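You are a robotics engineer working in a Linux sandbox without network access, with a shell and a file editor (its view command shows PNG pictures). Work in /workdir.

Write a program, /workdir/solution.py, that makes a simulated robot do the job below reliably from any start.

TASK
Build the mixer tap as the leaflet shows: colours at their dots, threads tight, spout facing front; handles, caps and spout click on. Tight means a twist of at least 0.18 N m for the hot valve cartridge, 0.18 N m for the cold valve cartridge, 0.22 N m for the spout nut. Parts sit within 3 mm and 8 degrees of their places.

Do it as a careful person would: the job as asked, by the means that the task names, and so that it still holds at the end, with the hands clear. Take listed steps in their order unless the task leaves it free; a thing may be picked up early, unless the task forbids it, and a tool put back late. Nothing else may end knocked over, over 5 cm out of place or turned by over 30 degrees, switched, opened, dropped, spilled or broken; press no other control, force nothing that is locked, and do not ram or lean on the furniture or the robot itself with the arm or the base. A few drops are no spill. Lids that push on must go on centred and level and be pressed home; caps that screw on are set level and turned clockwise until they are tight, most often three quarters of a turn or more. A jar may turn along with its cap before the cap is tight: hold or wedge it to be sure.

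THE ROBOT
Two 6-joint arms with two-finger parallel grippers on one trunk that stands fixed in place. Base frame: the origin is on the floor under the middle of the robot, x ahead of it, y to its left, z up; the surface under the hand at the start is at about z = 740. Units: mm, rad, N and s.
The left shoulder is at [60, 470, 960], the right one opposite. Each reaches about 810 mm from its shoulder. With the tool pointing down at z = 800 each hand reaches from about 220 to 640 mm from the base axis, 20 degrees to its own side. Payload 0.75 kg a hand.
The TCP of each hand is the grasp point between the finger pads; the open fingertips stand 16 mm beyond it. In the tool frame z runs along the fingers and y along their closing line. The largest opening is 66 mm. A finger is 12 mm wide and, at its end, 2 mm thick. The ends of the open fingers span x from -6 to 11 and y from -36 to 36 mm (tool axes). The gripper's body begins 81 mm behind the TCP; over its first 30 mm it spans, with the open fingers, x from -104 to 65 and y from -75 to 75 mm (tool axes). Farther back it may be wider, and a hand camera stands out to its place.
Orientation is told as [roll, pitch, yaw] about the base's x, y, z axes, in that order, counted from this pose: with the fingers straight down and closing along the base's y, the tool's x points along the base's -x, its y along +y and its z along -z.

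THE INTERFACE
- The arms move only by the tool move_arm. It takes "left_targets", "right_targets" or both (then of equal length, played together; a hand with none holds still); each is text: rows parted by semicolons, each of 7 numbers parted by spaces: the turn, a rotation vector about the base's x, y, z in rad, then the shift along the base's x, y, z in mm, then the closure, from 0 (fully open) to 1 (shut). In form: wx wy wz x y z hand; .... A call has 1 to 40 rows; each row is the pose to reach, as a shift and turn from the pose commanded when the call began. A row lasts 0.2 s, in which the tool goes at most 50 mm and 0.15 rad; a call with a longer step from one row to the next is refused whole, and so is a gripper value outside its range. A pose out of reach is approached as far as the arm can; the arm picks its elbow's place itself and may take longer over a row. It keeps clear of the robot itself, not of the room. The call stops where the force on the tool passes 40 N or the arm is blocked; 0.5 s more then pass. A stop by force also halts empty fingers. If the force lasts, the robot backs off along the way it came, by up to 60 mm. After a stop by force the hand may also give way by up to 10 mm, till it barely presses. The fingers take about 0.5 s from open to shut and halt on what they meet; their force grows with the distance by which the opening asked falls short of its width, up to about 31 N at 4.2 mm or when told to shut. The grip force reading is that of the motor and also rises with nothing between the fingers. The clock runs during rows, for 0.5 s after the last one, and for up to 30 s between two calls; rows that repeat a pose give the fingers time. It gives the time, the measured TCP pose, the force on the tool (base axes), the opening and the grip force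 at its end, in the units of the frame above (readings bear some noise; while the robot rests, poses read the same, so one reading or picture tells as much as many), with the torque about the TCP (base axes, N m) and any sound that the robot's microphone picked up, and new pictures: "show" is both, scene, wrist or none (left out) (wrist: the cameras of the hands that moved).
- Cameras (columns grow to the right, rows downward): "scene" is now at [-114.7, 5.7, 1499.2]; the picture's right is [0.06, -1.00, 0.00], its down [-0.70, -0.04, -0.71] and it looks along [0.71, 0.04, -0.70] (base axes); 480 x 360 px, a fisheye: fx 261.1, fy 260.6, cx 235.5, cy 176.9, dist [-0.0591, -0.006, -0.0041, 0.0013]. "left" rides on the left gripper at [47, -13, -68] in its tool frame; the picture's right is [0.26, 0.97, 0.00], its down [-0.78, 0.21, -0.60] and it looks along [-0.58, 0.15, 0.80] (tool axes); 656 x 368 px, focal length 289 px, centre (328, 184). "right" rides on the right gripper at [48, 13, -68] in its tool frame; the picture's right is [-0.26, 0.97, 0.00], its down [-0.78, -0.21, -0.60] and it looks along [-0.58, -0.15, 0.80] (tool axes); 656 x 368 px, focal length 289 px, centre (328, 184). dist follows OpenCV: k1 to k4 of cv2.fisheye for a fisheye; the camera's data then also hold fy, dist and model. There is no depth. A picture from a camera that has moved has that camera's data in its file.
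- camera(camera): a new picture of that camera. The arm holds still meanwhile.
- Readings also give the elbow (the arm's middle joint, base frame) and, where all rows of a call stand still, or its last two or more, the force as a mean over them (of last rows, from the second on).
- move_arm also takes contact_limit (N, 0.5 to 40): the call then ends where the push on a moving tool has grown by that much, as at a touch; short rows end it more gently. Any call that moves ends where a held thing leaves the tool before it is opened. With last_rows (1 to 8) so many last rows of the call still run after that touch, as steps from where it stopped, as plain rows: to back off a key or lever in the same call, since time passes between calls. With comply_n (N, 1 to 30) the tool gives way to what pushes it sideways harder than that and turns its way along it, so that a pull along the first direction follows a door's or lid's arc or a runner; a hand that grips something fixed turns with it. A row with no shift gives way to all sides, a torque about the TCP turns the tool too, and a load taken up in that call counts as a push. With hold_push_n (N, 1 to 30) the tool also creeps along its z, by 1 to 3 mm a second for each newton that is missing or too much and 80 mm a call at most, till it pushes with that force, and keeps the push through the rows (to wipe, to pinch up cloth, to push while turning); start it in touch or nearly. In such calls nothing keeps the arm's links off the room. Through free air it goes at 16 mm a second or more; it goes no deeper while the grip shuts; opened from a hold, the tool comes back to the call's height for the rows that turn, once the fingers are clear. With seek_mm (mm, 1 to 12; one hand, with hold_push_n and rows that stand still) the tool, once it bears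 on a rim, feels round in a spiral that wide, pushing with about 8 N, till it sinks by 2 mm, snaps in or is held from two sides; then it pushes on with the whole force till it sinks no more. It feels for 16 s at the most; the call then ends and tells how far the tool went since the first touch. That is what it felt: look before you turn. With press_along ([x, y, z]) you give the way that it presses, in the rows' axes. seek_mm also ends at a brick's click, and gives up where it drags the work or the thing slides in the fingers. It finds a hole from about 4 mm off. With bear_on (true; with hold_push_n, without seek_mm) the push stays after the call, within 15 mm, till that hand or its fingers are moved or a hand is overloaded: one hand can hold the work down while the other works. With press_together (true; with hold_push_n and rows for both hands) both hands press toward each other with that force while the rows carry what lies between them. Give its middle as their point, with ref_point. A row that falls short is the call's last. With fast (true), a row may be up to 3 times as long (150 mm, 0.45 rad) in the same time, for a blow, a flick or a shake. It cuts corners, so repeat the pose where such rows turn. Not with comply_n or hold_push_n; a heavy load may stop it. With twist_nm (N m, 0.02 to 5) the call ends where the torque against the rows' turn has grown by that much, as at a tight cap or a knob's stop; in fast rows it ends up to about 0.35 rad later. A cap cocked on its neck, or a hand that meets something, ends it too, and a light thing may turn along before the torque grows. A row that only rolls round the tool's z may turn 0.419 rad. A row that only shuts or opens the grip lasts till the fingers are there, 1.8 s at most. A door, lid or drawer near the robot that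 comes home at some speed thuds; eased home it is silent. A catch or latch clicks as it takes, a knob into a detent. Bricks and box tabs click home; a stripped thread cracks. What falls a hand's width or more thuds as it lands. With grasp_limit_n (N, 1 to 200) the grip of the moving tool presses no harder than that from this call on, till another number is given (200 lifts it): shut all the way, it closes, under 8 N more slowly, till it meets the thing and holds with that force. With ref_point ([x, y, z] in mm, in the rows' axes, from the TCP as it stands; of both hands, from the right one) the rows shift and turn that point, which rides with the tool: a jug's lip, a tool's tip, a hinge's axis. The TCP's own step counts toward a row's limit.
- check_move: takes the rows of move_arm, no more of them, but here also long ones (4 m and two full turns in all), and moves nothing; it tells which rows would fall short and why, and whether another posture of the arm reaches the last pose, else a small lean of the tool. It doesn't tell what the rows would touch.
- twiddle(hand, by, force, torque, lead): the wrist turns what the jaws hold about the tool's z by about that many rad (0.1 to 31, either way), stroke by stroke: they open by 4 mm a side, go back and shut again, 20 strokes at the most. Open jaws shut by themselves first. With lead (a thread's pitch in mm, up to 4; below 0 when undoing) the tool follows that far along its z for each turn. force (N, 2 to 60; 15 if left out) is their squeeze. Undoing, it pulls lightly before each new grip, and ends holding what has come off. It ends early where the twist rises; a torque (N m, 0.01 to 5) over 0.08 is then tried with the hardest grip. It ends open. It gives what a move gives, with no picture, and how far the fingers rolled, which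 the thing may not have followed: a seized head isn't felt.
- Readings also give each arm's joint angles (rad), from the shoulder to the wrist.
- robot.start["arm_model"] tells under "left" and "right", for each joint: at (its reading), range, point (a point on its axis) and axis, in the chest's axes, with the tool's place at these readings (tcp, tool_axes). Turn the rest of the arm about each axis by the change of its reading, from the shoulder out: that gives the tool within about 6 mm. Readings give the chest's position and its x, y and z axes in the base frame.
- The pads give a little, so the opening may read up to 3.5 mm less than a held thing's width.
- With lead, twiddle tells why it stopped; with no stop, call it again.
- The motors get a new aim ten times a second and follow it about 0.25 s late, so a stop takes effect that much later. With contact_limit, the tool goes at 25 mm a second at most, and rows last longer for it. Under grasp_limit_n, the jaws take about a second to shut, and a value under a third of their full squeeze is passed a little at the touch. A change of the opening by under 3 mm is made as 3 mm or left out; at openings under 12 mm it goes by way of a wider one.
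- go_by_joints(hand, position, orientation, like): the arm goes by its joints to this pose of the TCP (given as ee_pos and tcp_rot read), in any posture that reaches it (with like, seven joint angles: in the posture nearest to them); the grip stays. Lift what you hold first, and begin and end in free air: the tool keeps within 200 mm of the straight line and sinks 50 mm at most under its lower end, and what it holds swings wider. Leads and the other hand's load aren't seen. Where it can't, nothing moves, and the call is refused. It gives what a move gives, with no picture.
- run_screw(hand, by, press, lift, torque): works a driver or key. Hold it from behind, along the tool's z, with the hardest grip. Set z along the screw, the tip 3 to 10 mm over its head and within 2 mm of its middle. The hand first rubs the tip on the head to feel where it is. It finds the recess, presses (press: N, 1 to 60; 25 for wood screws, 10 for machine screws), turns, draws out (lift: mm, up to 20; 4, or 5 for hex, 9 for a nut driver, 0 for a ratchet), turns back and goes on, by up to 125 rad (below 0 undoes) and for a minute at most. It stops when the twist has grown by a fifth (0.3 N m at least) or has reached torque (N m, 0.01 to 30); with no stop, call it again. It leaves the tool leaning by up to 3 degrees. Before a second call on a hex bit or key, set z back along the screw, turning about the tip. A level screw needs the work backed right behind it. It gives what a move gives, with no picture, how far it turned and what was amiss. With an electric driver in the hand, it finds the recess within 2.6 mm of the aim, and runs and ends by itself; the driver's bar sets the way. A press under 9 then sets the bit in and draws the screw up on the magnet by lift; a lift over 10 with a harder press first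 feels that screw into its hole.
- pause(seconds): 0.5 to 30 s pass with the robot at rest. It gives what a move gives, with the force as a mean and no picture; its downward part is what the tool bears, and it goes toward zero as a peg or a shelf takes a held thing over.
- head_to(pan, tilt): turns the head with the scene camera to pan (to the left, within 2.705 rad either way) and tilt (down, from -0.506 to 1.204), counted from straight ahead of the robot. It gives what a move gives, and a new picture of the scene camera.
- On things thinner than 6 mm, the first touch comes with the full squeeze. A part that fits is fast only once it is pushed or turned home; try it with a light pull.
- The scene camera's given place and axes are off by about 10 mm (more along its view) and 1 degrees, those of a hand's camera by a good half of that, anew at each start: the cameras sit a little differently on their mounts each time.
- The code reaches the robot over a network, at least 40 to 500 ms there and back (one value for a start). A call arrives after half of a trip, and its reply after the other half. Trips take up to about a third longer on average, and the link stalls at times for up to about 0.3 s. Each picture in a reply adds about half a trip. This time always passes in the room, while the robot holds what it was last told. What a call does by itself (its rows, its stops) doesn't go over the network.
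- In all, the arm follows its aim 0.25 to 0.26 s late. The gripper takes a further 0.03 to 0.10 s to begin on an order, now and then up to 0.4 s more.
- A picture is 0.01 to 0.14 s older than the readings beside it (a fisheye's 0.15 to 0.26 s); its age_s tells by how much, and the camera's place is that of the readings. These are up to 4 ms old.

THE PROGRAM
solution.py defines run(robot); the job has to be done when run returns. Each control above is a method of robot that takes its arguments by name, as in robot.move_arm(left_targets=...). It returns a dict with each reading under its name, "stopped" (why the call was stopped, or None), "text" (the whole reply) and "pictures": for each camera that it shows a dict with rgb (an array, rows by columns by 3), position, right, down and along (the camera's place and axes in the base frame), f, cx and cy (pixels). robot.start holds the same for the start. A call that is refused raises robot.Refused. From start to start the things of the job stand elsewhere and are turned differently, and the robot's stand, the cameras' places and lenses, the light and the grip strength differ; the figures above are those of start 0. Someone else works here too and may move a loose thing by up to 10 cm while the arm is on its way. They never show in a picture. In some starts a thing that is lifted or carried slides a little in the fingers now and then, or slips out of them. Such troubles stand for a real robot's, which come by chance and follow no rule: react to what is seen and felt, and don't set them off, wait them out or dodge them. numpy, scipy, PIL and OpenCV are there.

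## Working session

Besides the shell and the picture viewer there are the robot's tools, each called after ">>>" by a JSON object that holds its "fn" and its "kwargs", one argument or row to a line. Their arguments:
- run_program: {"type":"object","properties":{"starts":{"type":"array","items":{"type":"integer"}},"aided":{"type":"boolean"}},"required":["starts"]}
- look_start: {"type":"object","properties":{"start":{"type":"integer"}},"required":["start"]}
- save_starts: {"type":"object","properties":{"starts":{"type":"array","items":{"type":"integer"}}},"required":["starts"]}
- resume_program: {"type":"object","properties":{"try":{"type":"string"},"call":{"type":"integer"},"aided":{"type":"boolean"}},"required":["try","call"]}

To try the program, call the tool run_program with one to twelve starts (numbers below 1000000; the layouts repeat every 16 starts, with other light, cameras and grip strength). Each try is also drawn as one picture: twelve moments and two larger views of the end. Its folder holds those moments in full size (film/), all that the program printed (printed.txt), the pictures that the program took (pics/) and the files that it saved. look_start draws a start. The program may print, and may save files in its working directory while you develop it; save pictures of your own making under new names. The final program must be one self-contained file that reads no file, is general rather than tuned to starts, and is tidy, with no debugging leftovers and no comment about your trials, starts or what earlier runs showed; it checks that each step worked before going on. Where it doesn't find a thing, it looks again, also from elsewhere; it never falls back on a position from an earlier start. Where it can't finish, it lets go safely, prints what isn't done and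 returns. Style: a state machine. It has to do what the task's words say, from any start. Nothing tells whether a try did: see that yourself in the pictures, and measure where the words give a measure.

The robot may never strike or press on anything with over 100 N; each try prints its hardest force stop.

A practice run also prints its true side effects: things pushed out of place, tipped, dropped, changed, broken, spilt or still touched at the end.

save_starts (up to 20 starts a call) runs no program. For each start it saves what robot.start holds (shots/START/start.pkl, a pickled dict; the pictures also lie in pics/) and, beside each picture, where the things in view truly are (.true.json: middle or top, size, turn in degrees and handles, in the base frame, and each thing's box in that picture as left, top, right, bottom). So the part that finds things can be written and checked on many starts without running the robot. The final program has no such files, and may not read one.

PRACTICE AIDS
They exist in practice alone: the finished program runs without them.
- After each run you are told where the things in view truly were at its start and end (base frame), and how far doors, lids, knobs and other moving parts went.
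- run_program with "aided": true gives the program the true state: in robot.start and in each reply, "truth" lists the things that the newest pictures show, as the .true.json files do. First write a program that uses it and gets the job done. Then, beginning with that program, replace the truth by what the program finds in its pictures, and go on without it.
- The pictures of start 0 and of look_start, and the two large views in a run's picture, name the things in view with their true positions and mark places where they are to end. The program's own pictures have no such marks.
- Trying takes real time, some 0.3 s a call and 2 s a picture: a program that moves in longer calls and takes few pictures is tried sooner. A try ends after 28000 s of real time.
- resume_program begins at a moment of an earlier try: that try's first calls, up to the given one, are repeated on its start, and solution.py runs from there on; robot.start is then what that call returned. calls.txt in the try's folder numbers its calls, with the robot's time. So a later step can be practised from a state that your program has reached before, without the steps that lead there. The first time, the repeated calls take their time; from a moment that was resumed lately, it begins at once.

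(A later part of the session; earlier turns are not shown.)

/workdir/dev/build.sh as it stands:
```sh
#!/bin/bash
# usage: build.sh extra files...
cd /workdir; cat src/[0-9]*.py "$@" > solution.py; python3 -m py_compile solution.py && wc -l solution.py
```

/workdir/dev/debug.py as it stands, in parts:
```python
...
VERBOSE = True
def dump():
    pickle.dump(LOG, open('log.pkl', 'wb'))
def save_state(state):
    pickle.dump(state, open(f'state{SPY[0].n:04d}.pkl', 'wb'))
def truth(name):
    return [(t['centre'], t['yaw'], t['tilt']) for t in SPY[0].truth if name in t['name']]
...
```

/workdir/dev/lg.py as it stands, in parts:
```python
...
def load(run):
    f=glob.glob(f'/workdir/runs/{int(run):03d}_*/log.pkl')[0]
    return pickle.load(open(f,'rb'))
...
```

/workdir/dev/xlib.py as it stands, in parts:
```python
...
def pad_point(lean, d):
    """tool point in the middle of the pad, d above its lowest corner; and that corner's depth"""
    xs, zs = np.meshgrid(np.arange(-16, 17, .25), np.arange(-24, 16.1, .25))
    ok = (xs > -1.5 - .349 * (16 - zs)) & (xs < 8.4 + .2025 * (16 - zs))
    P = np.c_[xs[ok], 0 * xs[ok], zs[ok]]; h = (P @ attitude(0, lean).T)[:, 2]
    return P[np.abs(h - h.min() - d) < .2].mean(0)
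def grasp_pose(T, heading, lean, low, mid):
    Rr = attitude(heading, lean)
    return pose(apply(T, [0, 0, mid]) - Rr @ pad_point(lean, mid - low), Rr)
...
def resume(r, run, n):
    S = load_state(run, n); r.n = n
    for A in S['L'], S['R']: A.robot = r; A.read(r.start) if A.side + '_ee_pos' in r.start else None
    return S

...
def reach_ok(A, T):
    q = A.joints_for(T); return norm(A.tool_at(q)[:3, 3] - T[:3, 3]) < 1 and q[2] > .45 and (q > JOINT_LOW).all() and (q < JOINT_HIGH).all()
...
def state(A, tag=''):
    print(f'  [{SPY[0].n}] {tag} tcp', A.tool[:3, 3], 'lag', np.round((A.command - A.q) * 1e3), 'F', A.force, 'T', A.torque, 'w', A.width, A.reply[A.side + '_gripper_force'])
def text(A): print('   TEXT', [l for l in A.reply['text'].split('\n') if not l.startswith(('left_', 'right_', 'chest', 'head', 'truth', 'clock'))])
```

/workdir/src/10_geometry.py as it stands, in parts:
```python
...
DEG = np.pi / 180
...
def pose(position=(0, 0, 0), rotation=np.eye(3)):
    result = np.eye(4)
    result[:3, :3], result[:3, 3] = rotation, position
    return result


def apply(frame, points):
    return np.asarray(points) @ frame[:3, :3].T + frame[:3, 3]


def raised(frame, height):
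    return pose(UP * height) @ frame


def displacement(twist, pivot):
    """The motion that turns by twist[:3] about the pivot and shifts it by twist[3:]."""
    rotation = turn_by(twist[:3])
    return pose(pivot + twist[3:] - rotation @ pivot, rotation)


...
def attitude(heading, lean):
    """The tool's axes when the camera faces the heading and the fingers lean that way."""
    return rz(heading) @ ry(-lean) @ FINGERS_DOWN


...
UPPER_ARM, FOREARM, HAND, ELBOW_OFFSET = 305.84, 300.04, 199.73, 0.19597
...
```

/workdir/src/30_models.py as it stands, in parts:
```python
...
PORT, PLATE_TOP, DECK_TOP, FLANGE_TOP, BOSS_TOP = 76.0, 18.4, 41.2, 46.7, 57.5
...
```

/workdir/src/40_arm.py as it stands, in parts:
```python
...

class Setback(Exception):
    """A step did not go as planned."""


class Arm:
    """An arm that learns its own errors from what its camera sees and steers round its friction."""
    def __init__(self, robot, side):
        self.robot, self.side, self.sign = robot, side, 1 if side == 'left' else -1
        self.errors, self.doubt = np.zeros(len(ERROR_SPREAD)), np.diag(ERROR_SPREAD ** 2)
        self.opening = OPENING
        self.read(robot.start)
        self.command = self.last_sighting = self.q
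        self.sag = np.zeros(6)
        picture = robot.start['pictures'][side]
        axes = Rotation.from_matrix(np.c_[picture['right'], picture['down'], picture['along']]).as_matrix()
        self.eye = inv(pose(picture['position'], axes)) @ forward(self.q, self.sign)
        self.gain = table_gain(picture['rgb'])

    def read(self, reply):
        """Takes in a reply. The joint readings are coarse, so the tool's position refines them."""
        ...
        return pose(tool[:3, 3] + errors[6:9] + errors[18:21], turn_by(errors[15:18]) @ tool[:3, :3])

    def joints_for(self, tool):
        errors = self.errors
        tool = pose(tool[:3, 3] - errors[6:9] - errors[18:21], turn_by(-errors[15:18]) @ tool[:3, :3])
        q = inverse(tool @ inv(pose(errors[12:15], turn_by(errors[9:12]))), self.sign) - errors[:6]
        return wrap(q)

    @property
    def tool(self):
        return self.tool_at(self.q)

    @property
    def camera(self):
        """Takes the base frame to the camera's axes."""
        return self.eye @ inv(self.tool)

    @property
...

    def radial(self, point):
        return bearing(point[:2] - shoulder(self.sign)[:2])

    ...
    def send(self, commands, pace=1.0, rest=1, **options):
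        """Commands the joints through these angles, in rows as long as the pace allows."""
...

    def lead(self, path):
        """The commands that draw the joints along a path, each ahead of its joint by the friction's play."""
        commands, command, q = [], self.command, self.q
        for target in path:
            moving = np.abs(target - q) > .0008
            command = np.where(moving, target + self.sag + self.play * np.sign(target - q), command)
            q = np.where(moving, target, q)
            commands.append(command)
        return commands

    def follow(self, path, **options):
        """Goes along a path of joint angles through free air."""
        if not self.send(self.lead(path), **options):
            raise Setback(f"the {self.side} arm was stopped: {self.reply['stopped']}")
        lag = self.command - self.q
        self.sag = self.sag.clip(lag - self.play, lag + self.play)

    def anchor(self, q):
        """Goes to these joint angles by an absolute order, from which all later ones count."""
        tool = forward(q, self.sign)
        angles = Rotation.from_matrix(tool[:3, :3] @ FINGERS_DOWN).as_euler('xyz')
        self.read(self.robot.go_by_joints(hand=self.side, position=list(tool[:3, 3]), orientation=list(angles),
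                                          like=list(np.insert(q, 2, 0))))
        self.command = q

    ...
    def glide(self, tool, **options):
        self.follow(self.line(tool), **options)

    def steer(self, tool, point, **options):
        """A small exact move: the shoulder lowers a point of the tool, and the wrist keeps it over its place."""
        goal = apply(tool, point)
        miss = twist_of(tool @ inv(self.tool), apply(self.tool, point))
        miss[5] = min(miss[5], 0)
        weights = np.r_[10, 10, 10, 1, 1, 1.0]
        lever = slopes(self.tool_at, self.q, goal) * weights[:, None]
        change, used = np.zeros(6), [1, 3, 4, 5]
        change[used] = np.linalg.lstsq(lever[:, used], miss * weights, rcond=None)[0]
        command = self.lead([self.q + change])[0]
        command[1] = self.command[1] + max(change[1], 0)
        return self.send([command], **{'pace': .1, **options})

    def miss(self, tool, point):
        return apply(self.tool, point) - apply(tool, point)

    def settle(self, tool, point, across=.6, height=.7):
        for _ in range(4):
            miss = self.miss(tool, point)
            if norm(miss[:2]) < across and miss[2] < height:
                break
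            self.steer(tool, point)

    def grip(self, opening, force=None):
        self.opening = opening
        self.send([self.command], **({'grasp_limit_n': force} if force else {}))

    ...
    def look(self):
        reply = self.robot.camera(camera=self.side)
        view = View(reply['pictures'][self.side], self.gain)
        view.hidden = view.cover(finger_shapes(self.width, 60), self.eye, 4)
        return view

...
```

>>> {"fn": "resume_program", "kwargs": {
  "try": "014_start4",
  "call": 151,
  "aided": true
}}

```text
start 4: the program ran to its end; ended at 228 s after 24 calls; force stops 0; side effects: hk valve hot is still touched; picture: runs/015_start4/film.png
truly, at the start (base frame, mm): valve seal middle [309.0, 134.0, 743.0], turned 67.0 degrees; chrome shroud middle [427.0, 458.0, 759.0], turned 64.0 degrees; valve seal middle [604.0, 140.0, 743.0], turned -167.0 degrees; chrome shroud middle [441.0, -91.0, 759.0], turned 30.0 degrees; nylon gland ring middle [432.0, 334.0, 743.0], turned -37.0 degrees; spout nut middle [353.0, 205.0, 750.0], turned -152.0 degrees; swan neck spout middle [539.0, -160.0, 835.0], turned -90.0 degrees; hot valve cartridge middle [406.0, 89.0, 753.0], turned 13.0 degrees; cold valve cartridge middle [610.0, 436.0, 753.0], turned 131.0 degrees; hot cross handle middle [316.0, 438.0, 755.0], turned 5.0 degrees; cold cross handle middle [574.0, -44.0, 755.0], turned 0.0 degrees; hot index cap middle [373.0, 299.0, 746.0], turned -135.0 degrees; cold index cap middle [369.0, 101.0, 746.0], turned 8.0 degrees
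truly, at the end (base frame, mm): valve seal middle [490.0, 226.0, 790.0], turned 92.0 degrees; chrome shroud middle [427.0, 458.0, 759.0], turned 64.0 degrees; valve seal middle [492.0, 73.0, 792.0], turned -177.0 degrees; chrome shroud middle [441.0, -91.0, 759.0], turned 30.0 degrees; nylon gland ring middle [432.0, 334.0, 743.0], turned -37.0 degrees; spout nut middle [353.0, 205.0, 750.0], turned -152.0 degrees; swan neck spout middle [539.0, -160.0, 835.0], turned -90.0 degrees; hot valve cartridge middle [490.0, 226.0, 812.0], turned -95.0 degrees; cold valve cartridge middle [610.0, 436.0, 753.0], turned 131.0 degrees; hot cross handle middle [316.0, 438.0, 755.0], turned 5.0 degrees; cold cross handle middle [574.0, -44.0, 755.0], turned 0.0 degrees; leaflet middle [759.0, 165.0, 873.0], turned -88.0 degrees
7.5 -4.2 -0.2] T [ 0.13  0.13 -0.02] w 40.1 0.0
  [155]  tcp [489.49 232.36 850.64] lag [-0. -6.  5. -1. -5.  4.] F [ 0.1 -1.1  2.2] T [0.04 0.09 0.  ] w 40.1 0.1
  [156] fit 0.97 264 r[-0.1  0.  -0.1] t[-0.1 -0.3  0.1]
  [156] fit 0.77 70 r[-0.2  0.7 -0. ] t[ 0.3 -0.2  1.4]
    red cartridge at [ 0.34 75.82 43.38] tilt 0.7 0.77
    come 4 [ 0.96 -0.4   4.42]
    come 0 [-0.41 -0.58 -0.12]
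    end [-0.25 -0.2  -1.21] ang [-0.28  0.09  0.47] 160
  [160]  tcp [488.21 228.56 813.77] lag [  1. -11.   3.  -1.  -4.  -3.] F [-2.8  2.6  1. ] T [-0.1  -0.07  0.04] w 40.1 0.1
  [161] gripped tcp [488.66 228.92 813.59] lag [  1. -11.   3.   2.  -2.  -4.] F [1.6 0.1 3.3] T [-0.01  0.12  0.03] w 25.7 18.0
  [162] turn 0.394 tcp [489.64 229.23 813.33] lag [-1. -5.  2.  1.  1. -4.] F [-2.7  0.4  1.7] T [-0.07 -0.23  0.06] w 25.7 18.0
  [163] turn 0.789 tcp [490.65 229.   813.32] lag [-2. -2. -2.  2.  6. -2.] F [ 0.3 -0.2  0.6] T [-0.08 -0.05  0.01] w 25.7 17.6
  [164] turn 1.180 tcp [491.54 228.61 813.14] lag [-1. -2. -4.  3.  8. -7.] F [ 2.5 -1.6  0. ] T [0.08 0.06 0.02] w 25.7 17.8
  [165] turn 1.572 tcp [492.11 227.71 813.22] lag [-2. -0. -5.  4. 10. -6.] F [ 1.6 -1.1  2.1] T [ 0.08 -0.11  0.04] w 25.7 18.1
  [166] turn 1.963 tcp [492.51 226.68 812.86] lag [-1. -3. -2.  4.  8. -8.] F [ 1.4 -1.2  0.9] T [ 0.14 -0.05  0.01] w 25.7 17.3
  [167] turn 2.358 tcp [492.29 225.65 812.73] lag [-2. -2. -2.  3.  6. -3.] F [ 1.7 -1.2  1.9] T [ 0.09 -0.13 -0.01] w 25.7 17.6
  [168] turn 2.750 tcp [491.92 224.6  812.53] lag [-2. -2. -3.  2. 10. -5.] F [ 3.5 -2.9  2.3] T [0.08 0.   0.  ] w 25.7 18.1
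  [169] turn 3.141 tcp [491.06 224.   812.42] lag [-2. -2. -2.  1.  7. -5.] F [ 0.1 -0.1  3.7] T [-0.04 -0.18  0.02] w 25.7 17.6
  [170] turn 3.530 tcp [489.85 223.7  812.31] lag [-4. -2. -2.  2.  6. -6.] F [-0.9  1.2  2.5] T [-0.08 -0.21  0.05] w 25.7 17.5
  [171] turn 3.918 tcp [488.99 223.86 812.26] lag [-4. -2. -2.  1.  8. -5.] F [-0.9 -0.6  1.1] T [-0.05 -0.16  0.  ] w 25.7 17.7
  [172] turn 4.304 tcp [488.26 224.39 812.04] lag [ 3. -2. -2. -0.  8. -6.] F [1.6 1.3 6.2] T [-0.03  0.07  0.05] w 25.7 17.8
  [173] turn 4.686 tcp [487.43 225.17 811.92] lag [ 0. -2. -2.  2.  6. -9.] F [ 1.3 -0.2  5.7] T [0.   0.   0.02] w 25.7 17.2
  [174] turn 5.066 tcp [487.23 226.44 811.64] lag [ -1.  -5.   2.  -0.   2. -10.] F [ 4.3 -2.9  6.5] T [0.02 0.1  0.06] w 25.7 17.8
[([490.0, 226.0, 812.0], -95.0, 0)] [([490.0, 226.0, 790.0], 92.0, 0), ([492.0, 73.0, 792.0], -177.0, 8)]
real 28 cpu 1 calls 175
```

```bash
cd /workdir; cat >> dev/xlib.py <<'EOF'
def turn(A, c, angle, drop, **kw):
    n = int(abs(angle) / .12) + 1; T0 = A.tool; path = [A.joints_for(displacement(np.array([0, 0, angle, 0, 0, -drop]) * k / n, c) @ T0) for k in range(1, n + 1)]
    return A.send(A.lead(path), **kw)
EOF
cat > dev/e4.py <<'EOF'
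def main(r):
    global VERBOSE; VERBOSE = False
    S = resume(r, 15, 175); L, R, B = S['L'], S['R'], S['B']
    kind = 'red cartridge'; C = pose(apply(B, [0, PORT, 40.5])); h = L.radial(C[:3, 3]) + 2.6; c = C[:3, 3]
    L.grip(44); turn(L, c, 5.2, 0); state(L)
    L.grip(0, 200); q0 = L.q[5]; save_state(S)
    for k in range(1, 14):
        ok = turn(L, c, -.4, .13, twist_nm=.2, rest=3); print(f'[{r.n}] turn {q0 - L.q[5]:.3f}', L.tool[2, 3].round(2), 'lag', round(1e3 * (L.command - L.q)[5]), L.torque[2], L.force[2], L.width)
        if not ok: text(L); break
    L.look(); print(truth('hot valve'), truth('seal')); save_state(S)
EOF
dev/build.sh dev/debug.py dev/xlib.py dev/e4.py
```

```text
801 solution.py
```

>>> {"fn": "resume_program", "kwargs": {
  "try": "015_start4",
  "call": 175,
  "aided": true
}}

```text
start 4: the program ran to its end; ended at 270 s after 18 calls; force stops 0; side effects: hk seal hot is still touched; picture: runs/016_start4/film.png
truly, at the start (base frame, mm): valve seal middle [309.0, 134.0, 743.0], turned 67.0 degrees; chrome shroud middle [427.0, 458.0, 759.0], turned 64.0 degrees; valve seal middle [604.0, 140.0, 743.0], turned -167.0 degrees; chrome shroud middle [441.0, -91.0, 759.0], turned 30.0 degrees; nylon gland ring middle [432.0, 334.0, 743.0], turned -37.0 degrees; spout nut middle [353.0, 205.0, 750.0], turned -152.0 degrees; swan neck spout middle [539.0, -160.0, 835.0], turned -90.0 degrees; hot valve cartridge middle [406.0, 89.0, 753.0], turned 13.0 degrees; cold valve cartridge middle [610.0, 436.0, 753.0], turned 131.0 degrees; hot cross handle middle [316.0, 438.0, 755.0], turned 5.0 degrees; cold cross handle middle [574.0, -44.0, 755.0], turned 0.0 degrees; hot index cap middle [373.0, 299.0, 746.0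], turned -135.0 degrees; cold index cap middle [369.0, 101.0, 746.0], turned 8.0 degrees
truly, at the end (base frame, mm): valve seal middle [490.0, 226.0, 791.0], turned 160.0 degrees; chrome shroud middle [427.0, 458.0, 759.0], turned 64.0 degrees; valve seal middle [492.0, 73.0, 792.0], turned -177.0 degrees; chrome shroud middle [441.0, -91.0, 759.0], turned 30.0 degrees; nylon gland ring middle [432.0, 334.0, 743.0], turned -37.0 degrees; spout nut middle [353.0, 205.0, 750.0], turned -152.0 degrees; swan neck spout middle [539.0, -160.0, 835.0], turned -90.0 degrees; hot valve cartridge middle [490.0, 226.0, 812.0], turned -103.0 degrees; cold valve cartridge middle [610.0, 436.0, 753.0], turned 131.0 degrees; hot cross handle middle [316.0, 438.0, 755.0], turned 5.0 degrees; cold cross handle middle [574.0, -44.0, 755.0], turned 0.0 degrees; cold index cap middle [369.0, 101.0, 746.0], turned 8.0 degrees; leaflet middle [759.0, 165.0, 873.0], turned -88.0 degrees
  [178]  tcp [484.65 230.98 807.67] lag [ -1.  -6. -11.   0.   1.   5.] F [-1.7  1.3  2. ] T [ 0.09  0.15 -0.01] w 43.7 0.0
[180] turn 0.386 806.21 lag -3 -0.02 5.2 28.1
[181] turn 0.770 805.84 lag -6 0.07 5.1 28.1
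[182] turn 1.157 805.68 lag -6 0.07 6.6 28.1
[183] turn 1.550 805.8 lag -3 0.02 9.1 28.1
[184] turn 1.943 806.08 lag -6 0.04 3.8 28.1
[185] turn 2.342 806.15 lag -3 0.07 3.2 28.1
[186] turn 2.744 806.26 lag -2 0.01 1.3 28.1
[187] turn 3.145 805.85 lag -2 0.0 3.3 28.1
[188] turn 3.543 805.92 lag -3 -0.03 2.8 28.1
[189] turn 3.934 805.88 lag -8 0.0 1.0 28.1
[190] turn 4.327 806.08 lag -2 0.02 3.5 28.1
[191] turn 4.711 805.65 lag -8 0.13 7.2 28.1
[192] turn 5.095 805.77 lag -6 0.06 6.9 28.1
[([490.0, 226.0, 812.0], -103.0, 0)] [([490.0, 226.0, 791.0], 160.0, 0), ([492.0, 73.0, 792.0], -177.0, 8)]
real 32 cpu 1 calls 193
```

```bash
cd /workdir; cat > dev/e5.py <<'EOF'
def main(r):
    rng = np.random.default_rng(int(r.start['left_ee_pos'][0] * 10)); D = []
    L, R = Arm(r, 'left'), Arm(r, 'right')
    print(r.start['left_ee_pos'], r.start['left_tcp_rot'])
    for A in L, R:
        A.anchor(A.joints_for(pose([280, 400 * A.sign, 950], attitude(0, 0))))
    for A in L, R:
        for k in range(9):
            while True:
                p = np.array([rng.uniform(270, 560), A.sign * rng.uniform(-100, 440), 0]); lean = rng.choice([0, 0, 20, 35]) * DEG
                p[2] = 860 if A is L else 960
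                T = pose(p, attitude(A.radial(p) + rng.normal() * .4, lean))
                if reach_ok(A, T) and reach_ok(A, raised(T, 50)): break
            def go(q, tag, **kw):
                q0, c0 = A.q, A.command; A.send(q, **kw); D.append((A.side, tag, q0, c0, A.q, A.command))
            go([A.joints_for(raised(T, 50))], 'big')
            go([A.joints_for(raised(T, 20))], 'down', pace=.4)
            go([A.joints_for(raised(T, 8))], 'down2', pace=.1)
            go([A.joints_for(raised(T, 4))], 'down3', pace=.1)
            go([A.joints_for(raised(T, 2))], 'down4', pace=.1)
            if k % 2: go([A.command - [0, .010, 0, 0, 0, 0]], 'park')
            go([A.command + [0, 0, 0, 0, 0, .8], A.command], 'roll' + str(k % 2))
            go([A.command + [0, 0, 0, .02, .02, 0], A.command], 'wig' + str(k % 2))
            go([A.joints_for(raised(T, -1))], 'down5' + str(k % 2), pace=.1)
            go([A.joints_for(raised(T, 45))], 'up', pace=.4)
        A.send([A.joints_for(pose([280, 400 * A.sign, 1000], attitude(0, 0)))])
    pickle.dump(D, open('D.pkl', 'wb'))
EOF
dev/build.sh dev/debug.py dev/xlib.py dev/e5.py
```

```text
818 solution.py
```

>>> {"fn": "run_program", "kwargs": {
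  "starts": [4,7],
  "aided": true
}}

```text
start 4: the program ran to its end; ended at 269 s after 174 calls; force stops 0; side effects: none; picture: runs/017_start4/film.png
truly, at the start (base frame, mm): valve seal middle [309.0, 134.0, 743.0], turned 67.0 degrees; chrome shroud middle [427.0, 458.0, 759.0], turned 64.0 degrees; valve seal middle [604.0, 140.0, 743.0], turned -167.0 degrees; chrome shroud middle [441.0, -91.0, 759.0], turned 30.0 degrees; nylon gland ring middle [432.0, 334.0, 743.0], turned -37.0 degrees; spout nut middle [353.0, 205.0, 750.0], turned -152.0 degrees; swan neck spout middle [539.0, -160.0, 835.0], turned -90.0 degrees; hot valve cartridge middle [406.0, 89.0, 753.0], turned 13.0 degrees; cold valve cartridge middle [610.0, 436.0, 753.0], turned 131.0 degrees; hot cross handle middle [316.0, 438.0, 755.0], turned 5.0 degrees; cold cross handle middle [574.0, -44.0, 755.0], turned 0.0 degrees; hot index cap middle [373.0, 299.0, 746.0], turned -135.0 degrees; cold index cap middle [369.0, 101.0, 746.0], turned 8.0 degrees
truly, at the end (base frame, mm): valve seal middle [309.0, 134.0, 743.0], turned 67.0 degrees; chrome shroud middle [427.0, 458.0, 759.0], turned 64.0 degrees; valve seal middle [604.0, 140.0, 743.0], turned -167.0 degrees; chrome shroud middle [441.0, -91.0, 759.0], turned 30.0 degrees; nylon gland ring middle [432.0, 334.0, 743.0], turned -37.0 degrees; spout nut middle [353.0, 205.0, 750.0], turned -152.0 degrees; swan neck spout middle [539.0, -160.0, 835.0], turned -90.0 degrees; hot valve cartridge middle [406.0, 89.0, 753.0], turned 13.0 degrees; cold valve cartridge middle [610.0, 436.0, 753.0], turned 131.0 degrees; hot cross handle middle [316.0, 438.0, 755.0], turned 5.0 degrees; cold cross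 handle middle [574.0, -44.0, 755.0], turned 0.0 degrees; hot index cap middle [373.0, 299.0, 746.0], turned -135.0 degrees; cold index cap middle [369.0, 101.0, 746.0], turned 8.0 degrees
[291.3, 202.5, 1119.8] [0.009, 0.007, 0.0]
real 128 cpu 1 calls 174

start 7: the program ran to its end; ended at 273 s after 174 calls; force stops 0; side effects: none; picture: runs/017_start7/film.png
truly, at the start (base frame, mm): chrome shroud middle [549.0, 184.0, 759.0], turned 38.0 degrees; valve seal middle [351.0, -116.0, 743.0], turned 22.0 degrees; chrome shroud middle [511.0, -94.0, 759.0], turned 134.0 degrees; nylon gland ring middle [572.0, 37.0, 743.0], turned -131.0 degrees; spout nut middle [587.0, -137.0, 750.0], turned 96.0 degrees; swan neck spout middle [489.0, -260.0, 835.0], turned -90.0 degrees; hot valve cartridge middle [319.0, 97.0, 753.0], turned 3.0 degrees; cold valve cartridge middle [298.0, 259.0, 753.0], turned -9.0 degrees; hot cross handle middle [282.0, 388.0, 755.0], turned 84.0 degrees; cold cross handle middle [425.0, -155.0, 755.0], turned 180.0 degrees; cold index cap middle [393.0, -232.0, 746.0], turned -34.0 degrees
truly, at the end (base frame, mm): chrome shroud middle [549.0, 184.0, 759.0], turned 38.0 degrees; valve seal middle [351.0, -116.0, 743.0], turned 22.0 degrees; chrome shroud middle [511.0, -94.0, 759.0], turned 134.0 degrees; nylon gland ring middle [572.0, 37.0, 743.0], turned -131.0 degrees; spout nut middle [587.0, -137.0, 750.0], turned 96.0 degrees; swan neck spout middle [489.0, -260.0, 835.0], turned -90.0 degrees; hot valve cartridge middle [319.0, 97.0, 753.0], turned 3.0 degrees; cold valve cartridge middle [298.0, 259.0, 753.0], turned -9.0 degrees; hot cross handle middle [282.0, 388.0, 755.0], turned 84.0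 degrees; cold cross handle middle [425.0, -155.0, 755.0], turned 180.0 degrees; cold index cap middle [393.0, -232.0, 746.0], turned -34.0 degrees
[312.9, 166.8, 1107.4] [0.009, 0.007, 0.0]
real 131 cpu 1 calls 174
```

```bash
cd /workdir; cat > dev/t16.py <<'EOF'
import pickle,glob,numpy as np
np.set_printoptions(precision=1,suppress=True,linewidth=220)
for f in sorted(glob.glob('/workdir/runs/01[78]*/D.pkl')):
    D=pickle.load(open(f,'rb'));print(f)
    for side in 'left','right':
        E=[d for d in D if d[0]==side];line=''
        for s,tag,q0,c0,q,c in E:
            st=305.84*np.sin(q[1]+.196)+300*np.sin(q[1]+q[2])
            if tag=='big': print(line);line=f'{s[0]} {st:.0f} '
            line+=f'{tag}:{1e3*(c-q)[1]:.0f}({1e3*(q-q0)[1]:.1f}) '
        print(line)
        for j in (0,2,3,4,5):
            a=np.array([(q[j]-q0[j],c[j]-q[j]) for s,tag,q0,c0,q,c in E if not tag.startswith(('roll','wig','park'))])*1e3
            p,m=a[a[:,0]>8,1],a[a[:,0]<-8,1];print(f'j{j} +{p.mean():.1f}±{p.std():.1f} -{m.mean():.1f}±{m.std():.1f}',end=' | ')
        print()
EOF
python3 dev/t16.py 2>/dev/null
```

```text
/workdir/runs/017_start4/D.pkl

l 501 big:2(891.6) down:-9(42.5) down2:-6(11.4) down3:-7(6.2) down4:-5(0.2) roll0:-7(2.1) wig0:-8(1.0) down50:-6(1.5) up:-52(-6.3) 
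l 559 big:-16(195.8) down:-11(10.6) down2:-4(1.7) down3:-5(4.8) down4:-4(0.4) park:-14(-0.1) roll1:-15(1.2) wig1:-15(-0.0) down51:-4(1.8) up:-34(-1.2) 
l 265 big:-22(-967.5) down:11(38.2) down2:7(35.6) down3:5(13.9) down4:3(7.4) roll0:-2(4.4) wig0:-3(0.9) down50:1(5.5) up:-29(-87.8) 
l 442 big:-5(498.0) down:-1(39.0) down2:-4(21.8) down3:-7(9.7) down4:-7(3.2) park:-17(0.3) roll1:-17(0.1) wig1:-17(0.1) down51:-4(1.5) up:-45(-29.6) 
l 319 big:-33(-420.9) down:-2(27.0) down2:-0(24.0) down3:1(8.0) down4:-1(6.2) roll0:-6(4.9) wig0:-5(-0.2) down50:-3(4.8) up:-34(-64.7) 
l 385 big:-9(199.2) down:-2(44.1) down2:-3(23.1) down3:-3(8.0) down4:-2(2.7) park:-12(0.5) roll1:-12(0.2) wig1:-13(0.3) down51:-4(7.7) up:-38(-49.7) 
l 233 big:-23(-432.6) down:-2(68.9) down2:-5(43.2) down3:-2(11.6) down4:-3(7.5) roll0:-6(3.5) wig0:-6(-0.1) down50:1(3.3) up:-23(-123.5) 
l 349 big:-4(313.7) down:-4(63.5) down2:-0(23.7) down3:-1(10.7) down4:-1(4.8) park:-11(0.2) roll1:-11(0.0) wig1:-12(0.4) down51:-2(7.4) up:-34(-70.7) 
l 397 big:-6(42.3) down:-3(43.0) down2:-8(26.0) down3:-5(4.1) down4:-7(5.1) roll0:-10(3.7) wig0:-10(-0.0) down50:-5(-0.1) up:-44(-36.2) 
j0 +1.6±3.6 --7.3±4.0 | j2 +1.6±5.8 --11.0±8.0 | j3 +0.7±10.0 --2.4±9.4 | j4 +0.9±6.7 --3.7±4.6 | j5 +1.4±9.1 --1.8±9.8 | 

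r 350 big:4(310.6) down:-5(30.8) down2:-3(8.5) down3:-0(1.5) down4:-0(2.5) roll0:-3(2.9) wig0:-4(0.2) down50:-0(-0.1) up:-32(-6.9) 
r 384 big:-0(96.4) down:-2(31.9) down2:-1(13.2) down3:-1(4.9) down4:-1(3.0) park:-12(0.5) roll1:-11(-0.6) wig1:-12(0.7) down51:-5(7.1) up:-39(-16.9) 
r 498 big:-5(344.1) down:-8(7.8) down2:-7(3.2) down3:-7(1.9) down4:-6(0.5) roll0:-11(4.7) wig0:-11(0.1) down50:-9(0.3) up:-22(-1.7) 
r 350 big:-34(-536.4) down:-11(-1.1) down2:-1(1.6) down3:-1(3.8) down4:1(0.2) park:-8(-0.6) roll1:-10(2.0) wig1:-10(0.1) down51:-2(5.2) up:-38(-5.0) 
r 498 big:-3(511.4) down:-3(4.7) down2:-1(2.9) down3:-1(1.3) down4:-5(5.1) roll0:-10(5.8) wig0:-11(0.6) down50:-10(0.4) up:-23(-1.4) 
r 429 big:-43(-269.0) down:-24(0.0) down2:-14(0.1) down3:-11(0.5) down4:-9(-0.2) park:-19(-0.2) roll1:-19(0.1) wig1:-19(-0.2) down51:-6(0.3) up:-41(-0.3) 
r 499 big:-3(261.9) down:-10(19.1) down2:-8(6.3) down3:-11(6.2) down4:-11(1.1) roll0:-11(0.4) wig0:-11(0.1) down50:-10(0.6) up:-35(-0.9) 
r 350 big:-31(-554.6) down:-6(0.5) down2:-2(9.5) down3:-2(4.7) down4:-0(0.7) park:-11(0.1) roll1:-11(0.6) wig1:-11(-0.4) down51:-4(7.0) up:-35(-15.1) 
r 342 big:-26(-8.1) down:5(2.6) down2:5(16.6) down3:2(8.5) down4:1(3.4) roll0:-2(3.6) wig0:-2(0.1) down50:-2(4.4) up:-37(-23.8) 
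j0 +0.6±1.8 --4.3±2.4 | j2 +-0.4±4.4 --13.5±5.0 | j3 +1.7±3.1 --3.8±1.8 | j4 +0.7±4.6 --4.3±4.8 | j5 +4.4±2.9 --2.0±4.5 | 
/workdir/runs/017_start7/D.pkl

l 533 big:4(1016.9) down:-3(30.3) down2:-5(13.9) down3:-5(4.3) down4:-3(0.0) roll0:-8(5.7) wig0:-9(0.6) down50:-6(0.6) up:-45(-2.9) 
l 540 big:-47(-2.4) down:-23(-0.2) down2:-13(1.4) down3:-9(0.3) down4:-7(0.8) park:-17(-0.5) roll1:-18(0.6) wig1:-18(0.9) down51:-7(1.9) up:-47(-1.9) 
l 488 big:-44(-206.4) down:-11(0.6) down2:-4(8.8) down3:-3(5.3) down4:-6(5.1) roll0:-7(1.1) wig0:-7(-0.1) down50:-3(0.5) up:-42(-18.3) 
l 434 big:-46(-156.8) down:-7(5.8) down2:-4(17.4) down3:-4(6.9) down4:-4(3.5) park:-15(1.1) roll1:-15(-0.1) wig1:-15(-0.2) down51:-6(6.3) up:-46(-33.2) 
l 411 big:-42(-96.7) down:-4(6.8) down2:-3(19.6) down3:-6(10.2) down4:-6(2.6) roll0:-6(0.2) wig0:-6(0.1) down50:-6(5.5) up:-41(-38.7) 
l 464 big:-8(155.3) down:-4(36.1) down2:-1(14.5) down3:-5(10.3) down4:-2(0.3) park:-13(1.1) roll1:-14(0.7) wig1:-13(-0.6) down51:-5(6.1) up:-46(-24.7) 
l 341 big:-36(-392.2) down:-4(26.2) down2:-0(22.2) down3:-1(9.6) down4:-1(4.5) roll0:-3(1.9) wig0:-3(0.2) down50:-1(4.7) up:-35(-61.3) 
l 529 big:-6(558.9) down:-13(32.6) down2:-10(9.3) down3:-10(5.1) down4:-8(-0.4) park:-18(0.2) roll1:-18(0.5) wig1:-18(-0.1) down51:-5(0.2) up:-48(-1.4) 
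l 368 big:-36(-538.2) down:-2(20.4) down2:-1(23.0) down3:-2(9.2) down4:1(1.6) roll0:-3(4.3) wig0:-4(0.4) down50:-3(5.6) up:-37(-54.4) 
j0 +2.6±0.9 --2.4±3.2 | j2 +1.1±3.6 --17.1±6.2 | j3 +5.7±2.3 --2.6±2.2 | j4 +5.1±3.6 --3.9±3.0 | j5 +2.9±4.4 --4.9±6.1 | 

r 296 big:5(144.8) down:-2(35.0) down2:-2(14.2) down3:-2(4.5) down4:-1(2.4) roll0:-4(2.3) wig0:-3(-0.5) down50:-1(2.3) up:-32(-19.5) 
r 504 big:-2(675.6) down:-9(3.4) down2:-7(0.7) down3:-6(0.6) down4:-6(0.8) park:-17(0.4) roll1:-17(0.1) wig1:-17(0.2) down51:-6(-0.2) up:-9(-1.3) 
r 504 big:-47(-5.0) down:-44(-2.0) down2:-41(0.1) down3:-39(-0.3) down4:-37(-0.6) roll0:-36(-1.5) wig0:-36(-0.2) down50:-34(0.2) up:-41(-2.5) 
r 296 big:-34(-685.1) down:-5(8.1) down2:-2(14.8) down3:-4(8.5) down4:-1(0.3) park:-12(0.5) roll1:-12(0.0) wig1:-12(0.0) down51:1(2.9) up:-31(-33.1) 
r 433 big:-4(412.7) down:-6(16.0) down2:-5(6.8) down3:-6(4.3) down4:-7(2.4) roll0:-8(0.7) wig0:-8(0.0) down50:-6(0.6) up:-32(-1.3) 
r 375 big:-40(-210.4) down:-16(0.3) down2:-5(1.8) down3:-4(3.1) down4:-5(3.4) park:-16(0.4) roll1:-16(-0.1) wig1:-16(0.2) down51:-2(0.0) up:-38(-7.4) 
r 323 big:-33(-144.7) down:-2(4.8) down2:-1(15.8) down3:-1(6.0) down4:-1(3.6) roll0:-2(0.8) wig0:-3(0.3) down50:0(1.9) up:-32(-29.1) 
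r 258 big:-22(-220.1) down:6(9.7) down2:4(21.2) down3:4(6.6) down4:3(5.3) park:-7(-0.1) roll1:-8(0.5) wig1:-8(0.1) down51:0(7.2) up:-27(-40.6) 
r 507 big:-5(819.7) down:-13(4.3) down2:-12(1.3) down3:-11(-0.0) down4:-11(0.6) roll0:-11(0.5) wig0:-12(1.1) down50:-11(-0.2) up:-12(-2.0) 
j0 +3.4±2.9 --4.6±5.8 | j2 +3.8±4.4 --15.3±3.3 | j3 +4.6±4.3 --3.5±4.6 | j4 +3.3±2.8 --5.9±3.9 | j5 +6.2±4.6 --3.3±7.0 | 
```

```bash
cd /workdir; python3 - <<'EOF'
s=open('src/40_arm.py').read()
s=s.replace("        self.sag = np.zeros(6)\n","")
a=s.index('    @property\n    def play');b=s.index('    def radial')
s=s[:a]+s[b:]
s=s.replace('''class Setback''','''def friction(q):
    """How far each joint's command lies off the joint at rest, and how much farther it must lie to move it."""
    stretch = UPPER_ARM * np.sin(q[1] + ELBOW_OFFSET) + FOREARM * np.sin(q[1] + q[2])
    return (np.array([0, 1 - .055 * stretch, -6.5, 0, -1, 0]) / 1000,
            np.array([2.5, 8 + .02 * stretch, 7, 2, 3, 2]) / 1000)


class Setback''')
a=s.index('    def lead');b=s.index('    def anchor')
s=s[:a]+'''    def lead(self, path):
        """The commands that draw the joints along a path, each ahead of its joint by the friction's play."""
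        commands, q = [], self.q
        for target in path:
            sag, play = friction(target)
            moving = np.abs(target - q) > .0008
            commands.append(target + sag + play * np.sign(target - q) * moving)
            q = np.where(moving, target, q)
        return commands

    def follow(self, path, **options):
        """Goes along a path of joint angles through free air."""
        if not self.send(self.lead(path), **options):
            raise Setback(f"the {self.side} arm was stopped: {self.reply['stopped']}")

'''+s[b:]
s=s.replace("        command[1] = self.command[1] + max(change[1], 0)\n","""        if change[1] > .0008:
            command[1] = max(command[1] - .002, self.command[1] + change[1])
        else:
            command[1] = self.lead([self.q])[0][1]
""")
s=s.replace("        self.send([self.command], **(","        self.send(self.lead([self.q]), **(")
open('src/40_arm.py','w').write(s)
EOF
cat > dev/e4.py <<'EOF'
def main(r):
    global VERBOSE; VERBOSE = False
    S = resume(r, 15, 175); L, R, B = S['L'], S['R'], S['B']
    kind = 'red cartridge'; C = pose(apply(B, [0, PORT, 40.5])); h = L.radial(C[:3, 3]) + 2.6; c = C[:3, 3]
    for stroke in range(2):
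        G = grasp_pose(C, h, 0, 20, 24); L.grip(44); L.glide(raised(L.tool, 6))
        L.follow([L.joints_for(raised(grasp_pose(C, h - a, 0, 20, 24), 6)) for a in np.arange(5.2, -.01, -.4)]); state(L); L.settle(G, pad_point(0, 4)); print(L.miss(G, pad_point(0, 4)))
        L.grip(0, 200); q0 = L.q[5]; save_state(S)
        for k in range(1, 14):
            ok = turn(L, c, -.4, .13, twist_nm=.2, rest=3); print(f'[{r.n}] turn {q0 - L.q[5]:.3f}', L.tool[2, 3].round(2), 'lag', round(1e3 * (L.command - L.q)[5]), L.torque[2], L.force[2], L.width)
            if not ok: text(L); break
        if not ok: break
        C = raised(C, -1.7)
    L.look(); print(truth('hot valve'), truth('seal')); save_state(S)
EOF
dev/build.sh dev/debug.py dev/xlib.py dev/e4.py
```

```text
806 solution.py
```

>>> {"fn": "resume_program", "kwargs": {
  "try": "015_start4",
  "call": 175,
  "aided": true
}}

```text
start 4: the program ran to its end; ended at 312 s after 41 calls; force stops 0; side effects: hk valve hot is still touched; picture: runs/018_start4/film.png
truly, at the start (base frame, mm): valve seal middle [309.0, 134.0, 743.0], turned 67.0 degrees; chrome shroud middle [427.0, 458.0, 759.0], turned 64.0 degrees; valve seal middle [604.0, 140.0, 743.0], turned -167.0 degrees; chrome shroud middle [441.0, -91.0, 759.0], turned 30.0 degrees; nylon gland ring middle [432.0, 334.0, 743.0], turned -37.0 degrees; spout nut middle [353.0, 205.0, 750.0], turned -152.0 degrees; swan neck spout middle [539.0, -160.0, 835.0], turned -90.0 degrees; hot valve cartridge middle [406.0, 89.0, 753.0], turned 13.0 degrees; cold valve cartridge middle [610.0, 436.0, 753.0], turned 131.0 degrees; hot cross handle middle [316.0, 438.0, 755.0], turned 5.0 degrees; cold cross handle middle [574.0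, -44.0, 755.0], turned 0.0 degrees; hot index cap middle [373.0, 299.0, 746.0], turned -135.0 degrees; cold index cap middle [369.0, 101.0, 746.0], turned 8.0 degrees
truly, at the end (base frame, mm): valve seal middle [490.0, 226.0, 790.0], turned 91.0 degrees; chrome shroud middle [427.0, 458.0, 759.0], turned 64.0 degrees; valve seal middle [492.0, 73.0, 792.0], turned -177.0 degrees; chrome shroud middle [441.0, -91.0, 759.0], turned 30.0 degrees; spout nut middle [353.0, 205.0, 750.0], turned -152.0 degrees; swan neck spout middle [539.0, -160.0, 835.0], turned -90.0 degrees; hot valve cartridge middle [490.0, 226.0, 809.0], turned 98.0 degrees; cold valve cartridge middle [610.0, 436.0, 753.0], turned 131.0 degrees; hot cross handle middle [316.0, 438.0, 755.0], turned 5.0 degrees; cold cross handle middle [574.0, -44.0, 755.0], turned 0.0 degrees; leaflet middle [759.0, 165.0, 873.0], turned -88.0 degrees
  [179]  tcp [488.03 228.84 821.53] lag [  2. -42.  -6.  -2.   7.   5.] F [ 7.8 -3.3 -1.8] T [ 0.03  0.12 -0.01] w 43.7 0.0
[-0.34  0.17 -2.1 ]
[184] turn 0.403 814.16 lag -4 0.0 3.6 25.4
[185] turn 0.806 814.2 lag -3 0.02 -0.1 25.4
[186] turn 1.204 814.26 lag -6 0.03 -0.7 25.4
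[187] turn 1.607 814.03 lag 0 0.02 -0.5 25.4
[188] turn 2.005 814.11 lag -3 0.02 0.4 25.4
[189] turn 2.400 813.99 lag -5 0.05 1.2 25.4
[190] turn 2.796 813.75 lag -1 0.06 0.8 25.4
[191] turn 3.180 813.91 lag -13 0.03 0.1 25.4
[192] turn 3.567 813.56 lag -10 0.09 -0.2 25.4
[193] turn 3.953 813.65 lag -11 0.07 -3.5 25.4
[194] turn 4.349 813.3 lag -4 0.04 -0.8 25.4
[195] turn 4.749 813.17 lag -4 0.02 -4.1 25.4
[196] turn 5.149 813.02 lag -7 0.03 -0.4 25.4
  [200]  tcp [487.76 229.93 820.25] lag [  5. -40.  -8.  -4.   5.  12.] F [ 7.9 -3.4 -2.8] T [0.03 0.14 0.04] w 44.4 0.0
[ 0.08 -0.12 -0.28]
[205] turn 0.403 814.07 lag -4 0.02 0.0 25.4
[206] turn 0.802 814.05 lag -6 0.02 0.0 25.4
[207] turn 1.209 813.97 lag 4 0.01 -0.2 25.4
[208] turn 1.602 813.63 lag -7 0.11 -0.1 25.4
[209] turn 1.995 813.63 lag -4 0.09 0.6 25.4
[210] turn 2.384 813.81 lag -6 0.09 -1.9 25.4
[211] turn 2.771 813.46 lag -7 0.08 4.3 25.4
[212] turn 3.160 813.42 lag -6 -0.03 -1.6 25.4
[213] turn 3.551 813.38 lag -8 0.07 -7.7 25.4
[214] turn 3.942 813.38 lag -12 0.08 -3.7 25.4
  [215] STOP stopped in row 3 (left hand): the torque grew by the amount asked; the commanded pose is now the measured one
[215] turn 4.106 813.19 lag 0 -0.32 0.7 25.4
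   TEXT ["left joints allow a turn about the tool's z of: [1.571, -4.363]", 'stopped in row 3 (left hand): the torque grew by the amount asked; the commanded pose is now the measured one']
[([490.0, 226.0, 809.0], 98.0, 0)] [([490.0, 226.0, 790.0], 91.0, 0), ([492.0, 73.0, 792.0], -177.0, 8)]
real 59 cpu 1 calls 216
```

```bash
cd /workdir; cat > dev/e4.py <<'EOF'
def main(r):
    global VERBOSE; VERBOSE = False
    S = resume(r, 18, 216); L, R, B = S['L'], S['R'], S['B']; q0 = L.q[5]
    L.send(L.lead([L.q]), rest=4); print(L.torque, L.q[5] - q0)
    for k in range(1, 31):
        L.send([L.command - [0, 0, 0, 0, 0, .012 if k < 12 else .03]], rest=4); print(f'[{r.n}] {q0 - L.q[5]:.3f}', 'lag', round(1e3 * (L.command - L.q)[5]), L.torque[2], L.width, end=' | ' if k % 3 else '\n')
        if k in (4, 8, 12, 16, 20, 25): L.look(); print(truth('hot valve'))
    L.look(); print(truth('hot valve'), truth('seal')); save_state(S)
EOF
dev/build.sh dev/debug.py dev/xlib.py dev/e4.py
```

```text
800 solution.py
```

>>> {"fn": "resume_program", "kwargs": {
  "try": "018_start4",
  "call": 216,
  "aided": true
}}

```text
start 4: the program ran to its end; ended at 364 s after 38 calls; force stops 0; side effects: hk valve hot is still touched; picture: runs/019_start4/film.png
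truly, at the start (base frame, mm): valve seal middle [309.0, 134.0, 743.0], turned 67.0 degrees; chrome shroud middle [427.0, 458.0, 759.0], turned 64.0 degrees; valve seal middle [604.0, 140.0, 743.0], turned -167.0 degrees; chrome shroud middle [441.0, -91.0, 759.0], turned 30.0 degrees; nylon gland ring middle [432.0, 334.0, 743.0], turned -37.0 degrees; spout nut middle [353.0, 205.0, 750.0], turned -152.0 degrees; swan neck spout middle [539.0, -160.0, 835.0], turned -90.0 degrees; hot valve cartridge middle [406.0, 89.0, 753.0], turned 13.0 degrees; cold valve cartridge middle [610.0, 436.0, 753.0], turned 131.0 degrees; hot cross handle middle [316.0, 438.0, 755.0], turned 5.0 degrees; cold cross handle middle [574.0, -44.0, 755.0], turned 0.0 degrees; hot index cap middle [373.0, 299.0, 746.0], turned -135.0 degrees; cold index cap middle [369.0, 101.0, 746.0], turned 8.0 degrees
truly, at the end (base frame, mm): valve seal middle [490.0, 226.0, 790.0], turned 88.0 degrees; chrome shroud middle [427.0, 458.0, 759.0], turned 64.0 degrees; chrome shroud middle [441.0, -91.0, 759.0], turned 30.0 degrees; nylon gland ring middle [432.0, 334.0, 743.0], turned -37.0 degrees; spout nut middle [353.0, 205.0, 750.0], turned -152.0 degrees; swan neck spout middle [539.0, -160.0, 835.0], turned -90.0 degrees; hot valve cartridge middle [490.0, 226.0, 809.0], turned 90.0 degrees; cold valve cartridge middle [610.0, 436.0, 753.0], turned 131.0 degrees; hot cross handle middle [316.0, 438.0, 755.0], turned 5.0 degrees; cold cross handle middle [574.0, -44.0, 755.0], turned 0.0 degrees; hot index cap middle [373.0, 299.0, 746.0], turned -135.0 degrees; cold index cap middle [369.0, 101.0, 746.0], turned 8.0 degrees; leaflet middle [759.0, 165.0, 873.0], turned -88.0 degrees
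[-0.07 -0.19 -0.11] 0.006999915625733211
[218] -0.008 lag -20 -0.01 25.4 | [219] -0.005 lag -29 0.14 25.4 | [220] -0.003 lag -39 0.18 25.4
[221] 0.004 lag -44 0.24 25.4 | [([490.0, 226.0, 809.0], 98.0, 0)]
[223] 0.014 lag -46 0.33 25.4 | [224] 0.025 lag -47 0.33 25.4
[225] 0.035 lag -49 0.35 25.4 | [226] 0.044 lag -52 0.33 25.4 | [([490.0, 226.0, 809.0], 96.0, 0)]
[228] 0.061 lag -47 0.36 25.4
[229] 0.070 lag -50 0.33 25.4 | [230] 0.088 lag -44 0.35 25.4 | [231] 0.112 lag -50 0.46 25.4
[([490.0, 226.0, 809.0], 94.0, 0)]
[233] 0.145 lag -47 0.43 25.4 | [234] 0.182 lag -40 0.4 25.4 | [235] 0.208 lag -44 0.36 25.4
[236] 0.238 lag -44 0.36 25.7 | [([490.0, 226.0, 809.0], 93.0, 0)]
[238] 0.280 lag -32 0.37 25.7 | [239] 0.304 lag -38 0.31 25.7
[240] 0.334 lag -38 0.32 25.7 | [241] 0.367 lag -35 0.31 25.4 | [([490.0, 226.0, 809.0], 92.0, 0)]
[243] 0.395 lag -37 0.35 25.4
[244] 0.435 lag -27 0.28 25.4 | [245] 0.459 lag -33 0.3 25.4 | [246] 0.484 lag -38 0.37 25.4
[247] 0.515 lag -37 0.37 25.4 | [([490.0, 226.0, 809.0], 91.0, 0)]
[249] 0.536 lag -46 0.39 25.4 | [250] 0.571 lag -41 0.43 25.4
[251] 0.596 lag -46 0.46 25.4 | [252] 0.636 lag -36 0.38 25.4 | [253] 0.665 lag -37 0.32 25.4
[([490.0, 226.0, 809.0], 90.0, 0)] [([490.0, 226.0, 790.0], 88.0, 0)]
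real 55 cpu 1 calls 254
```

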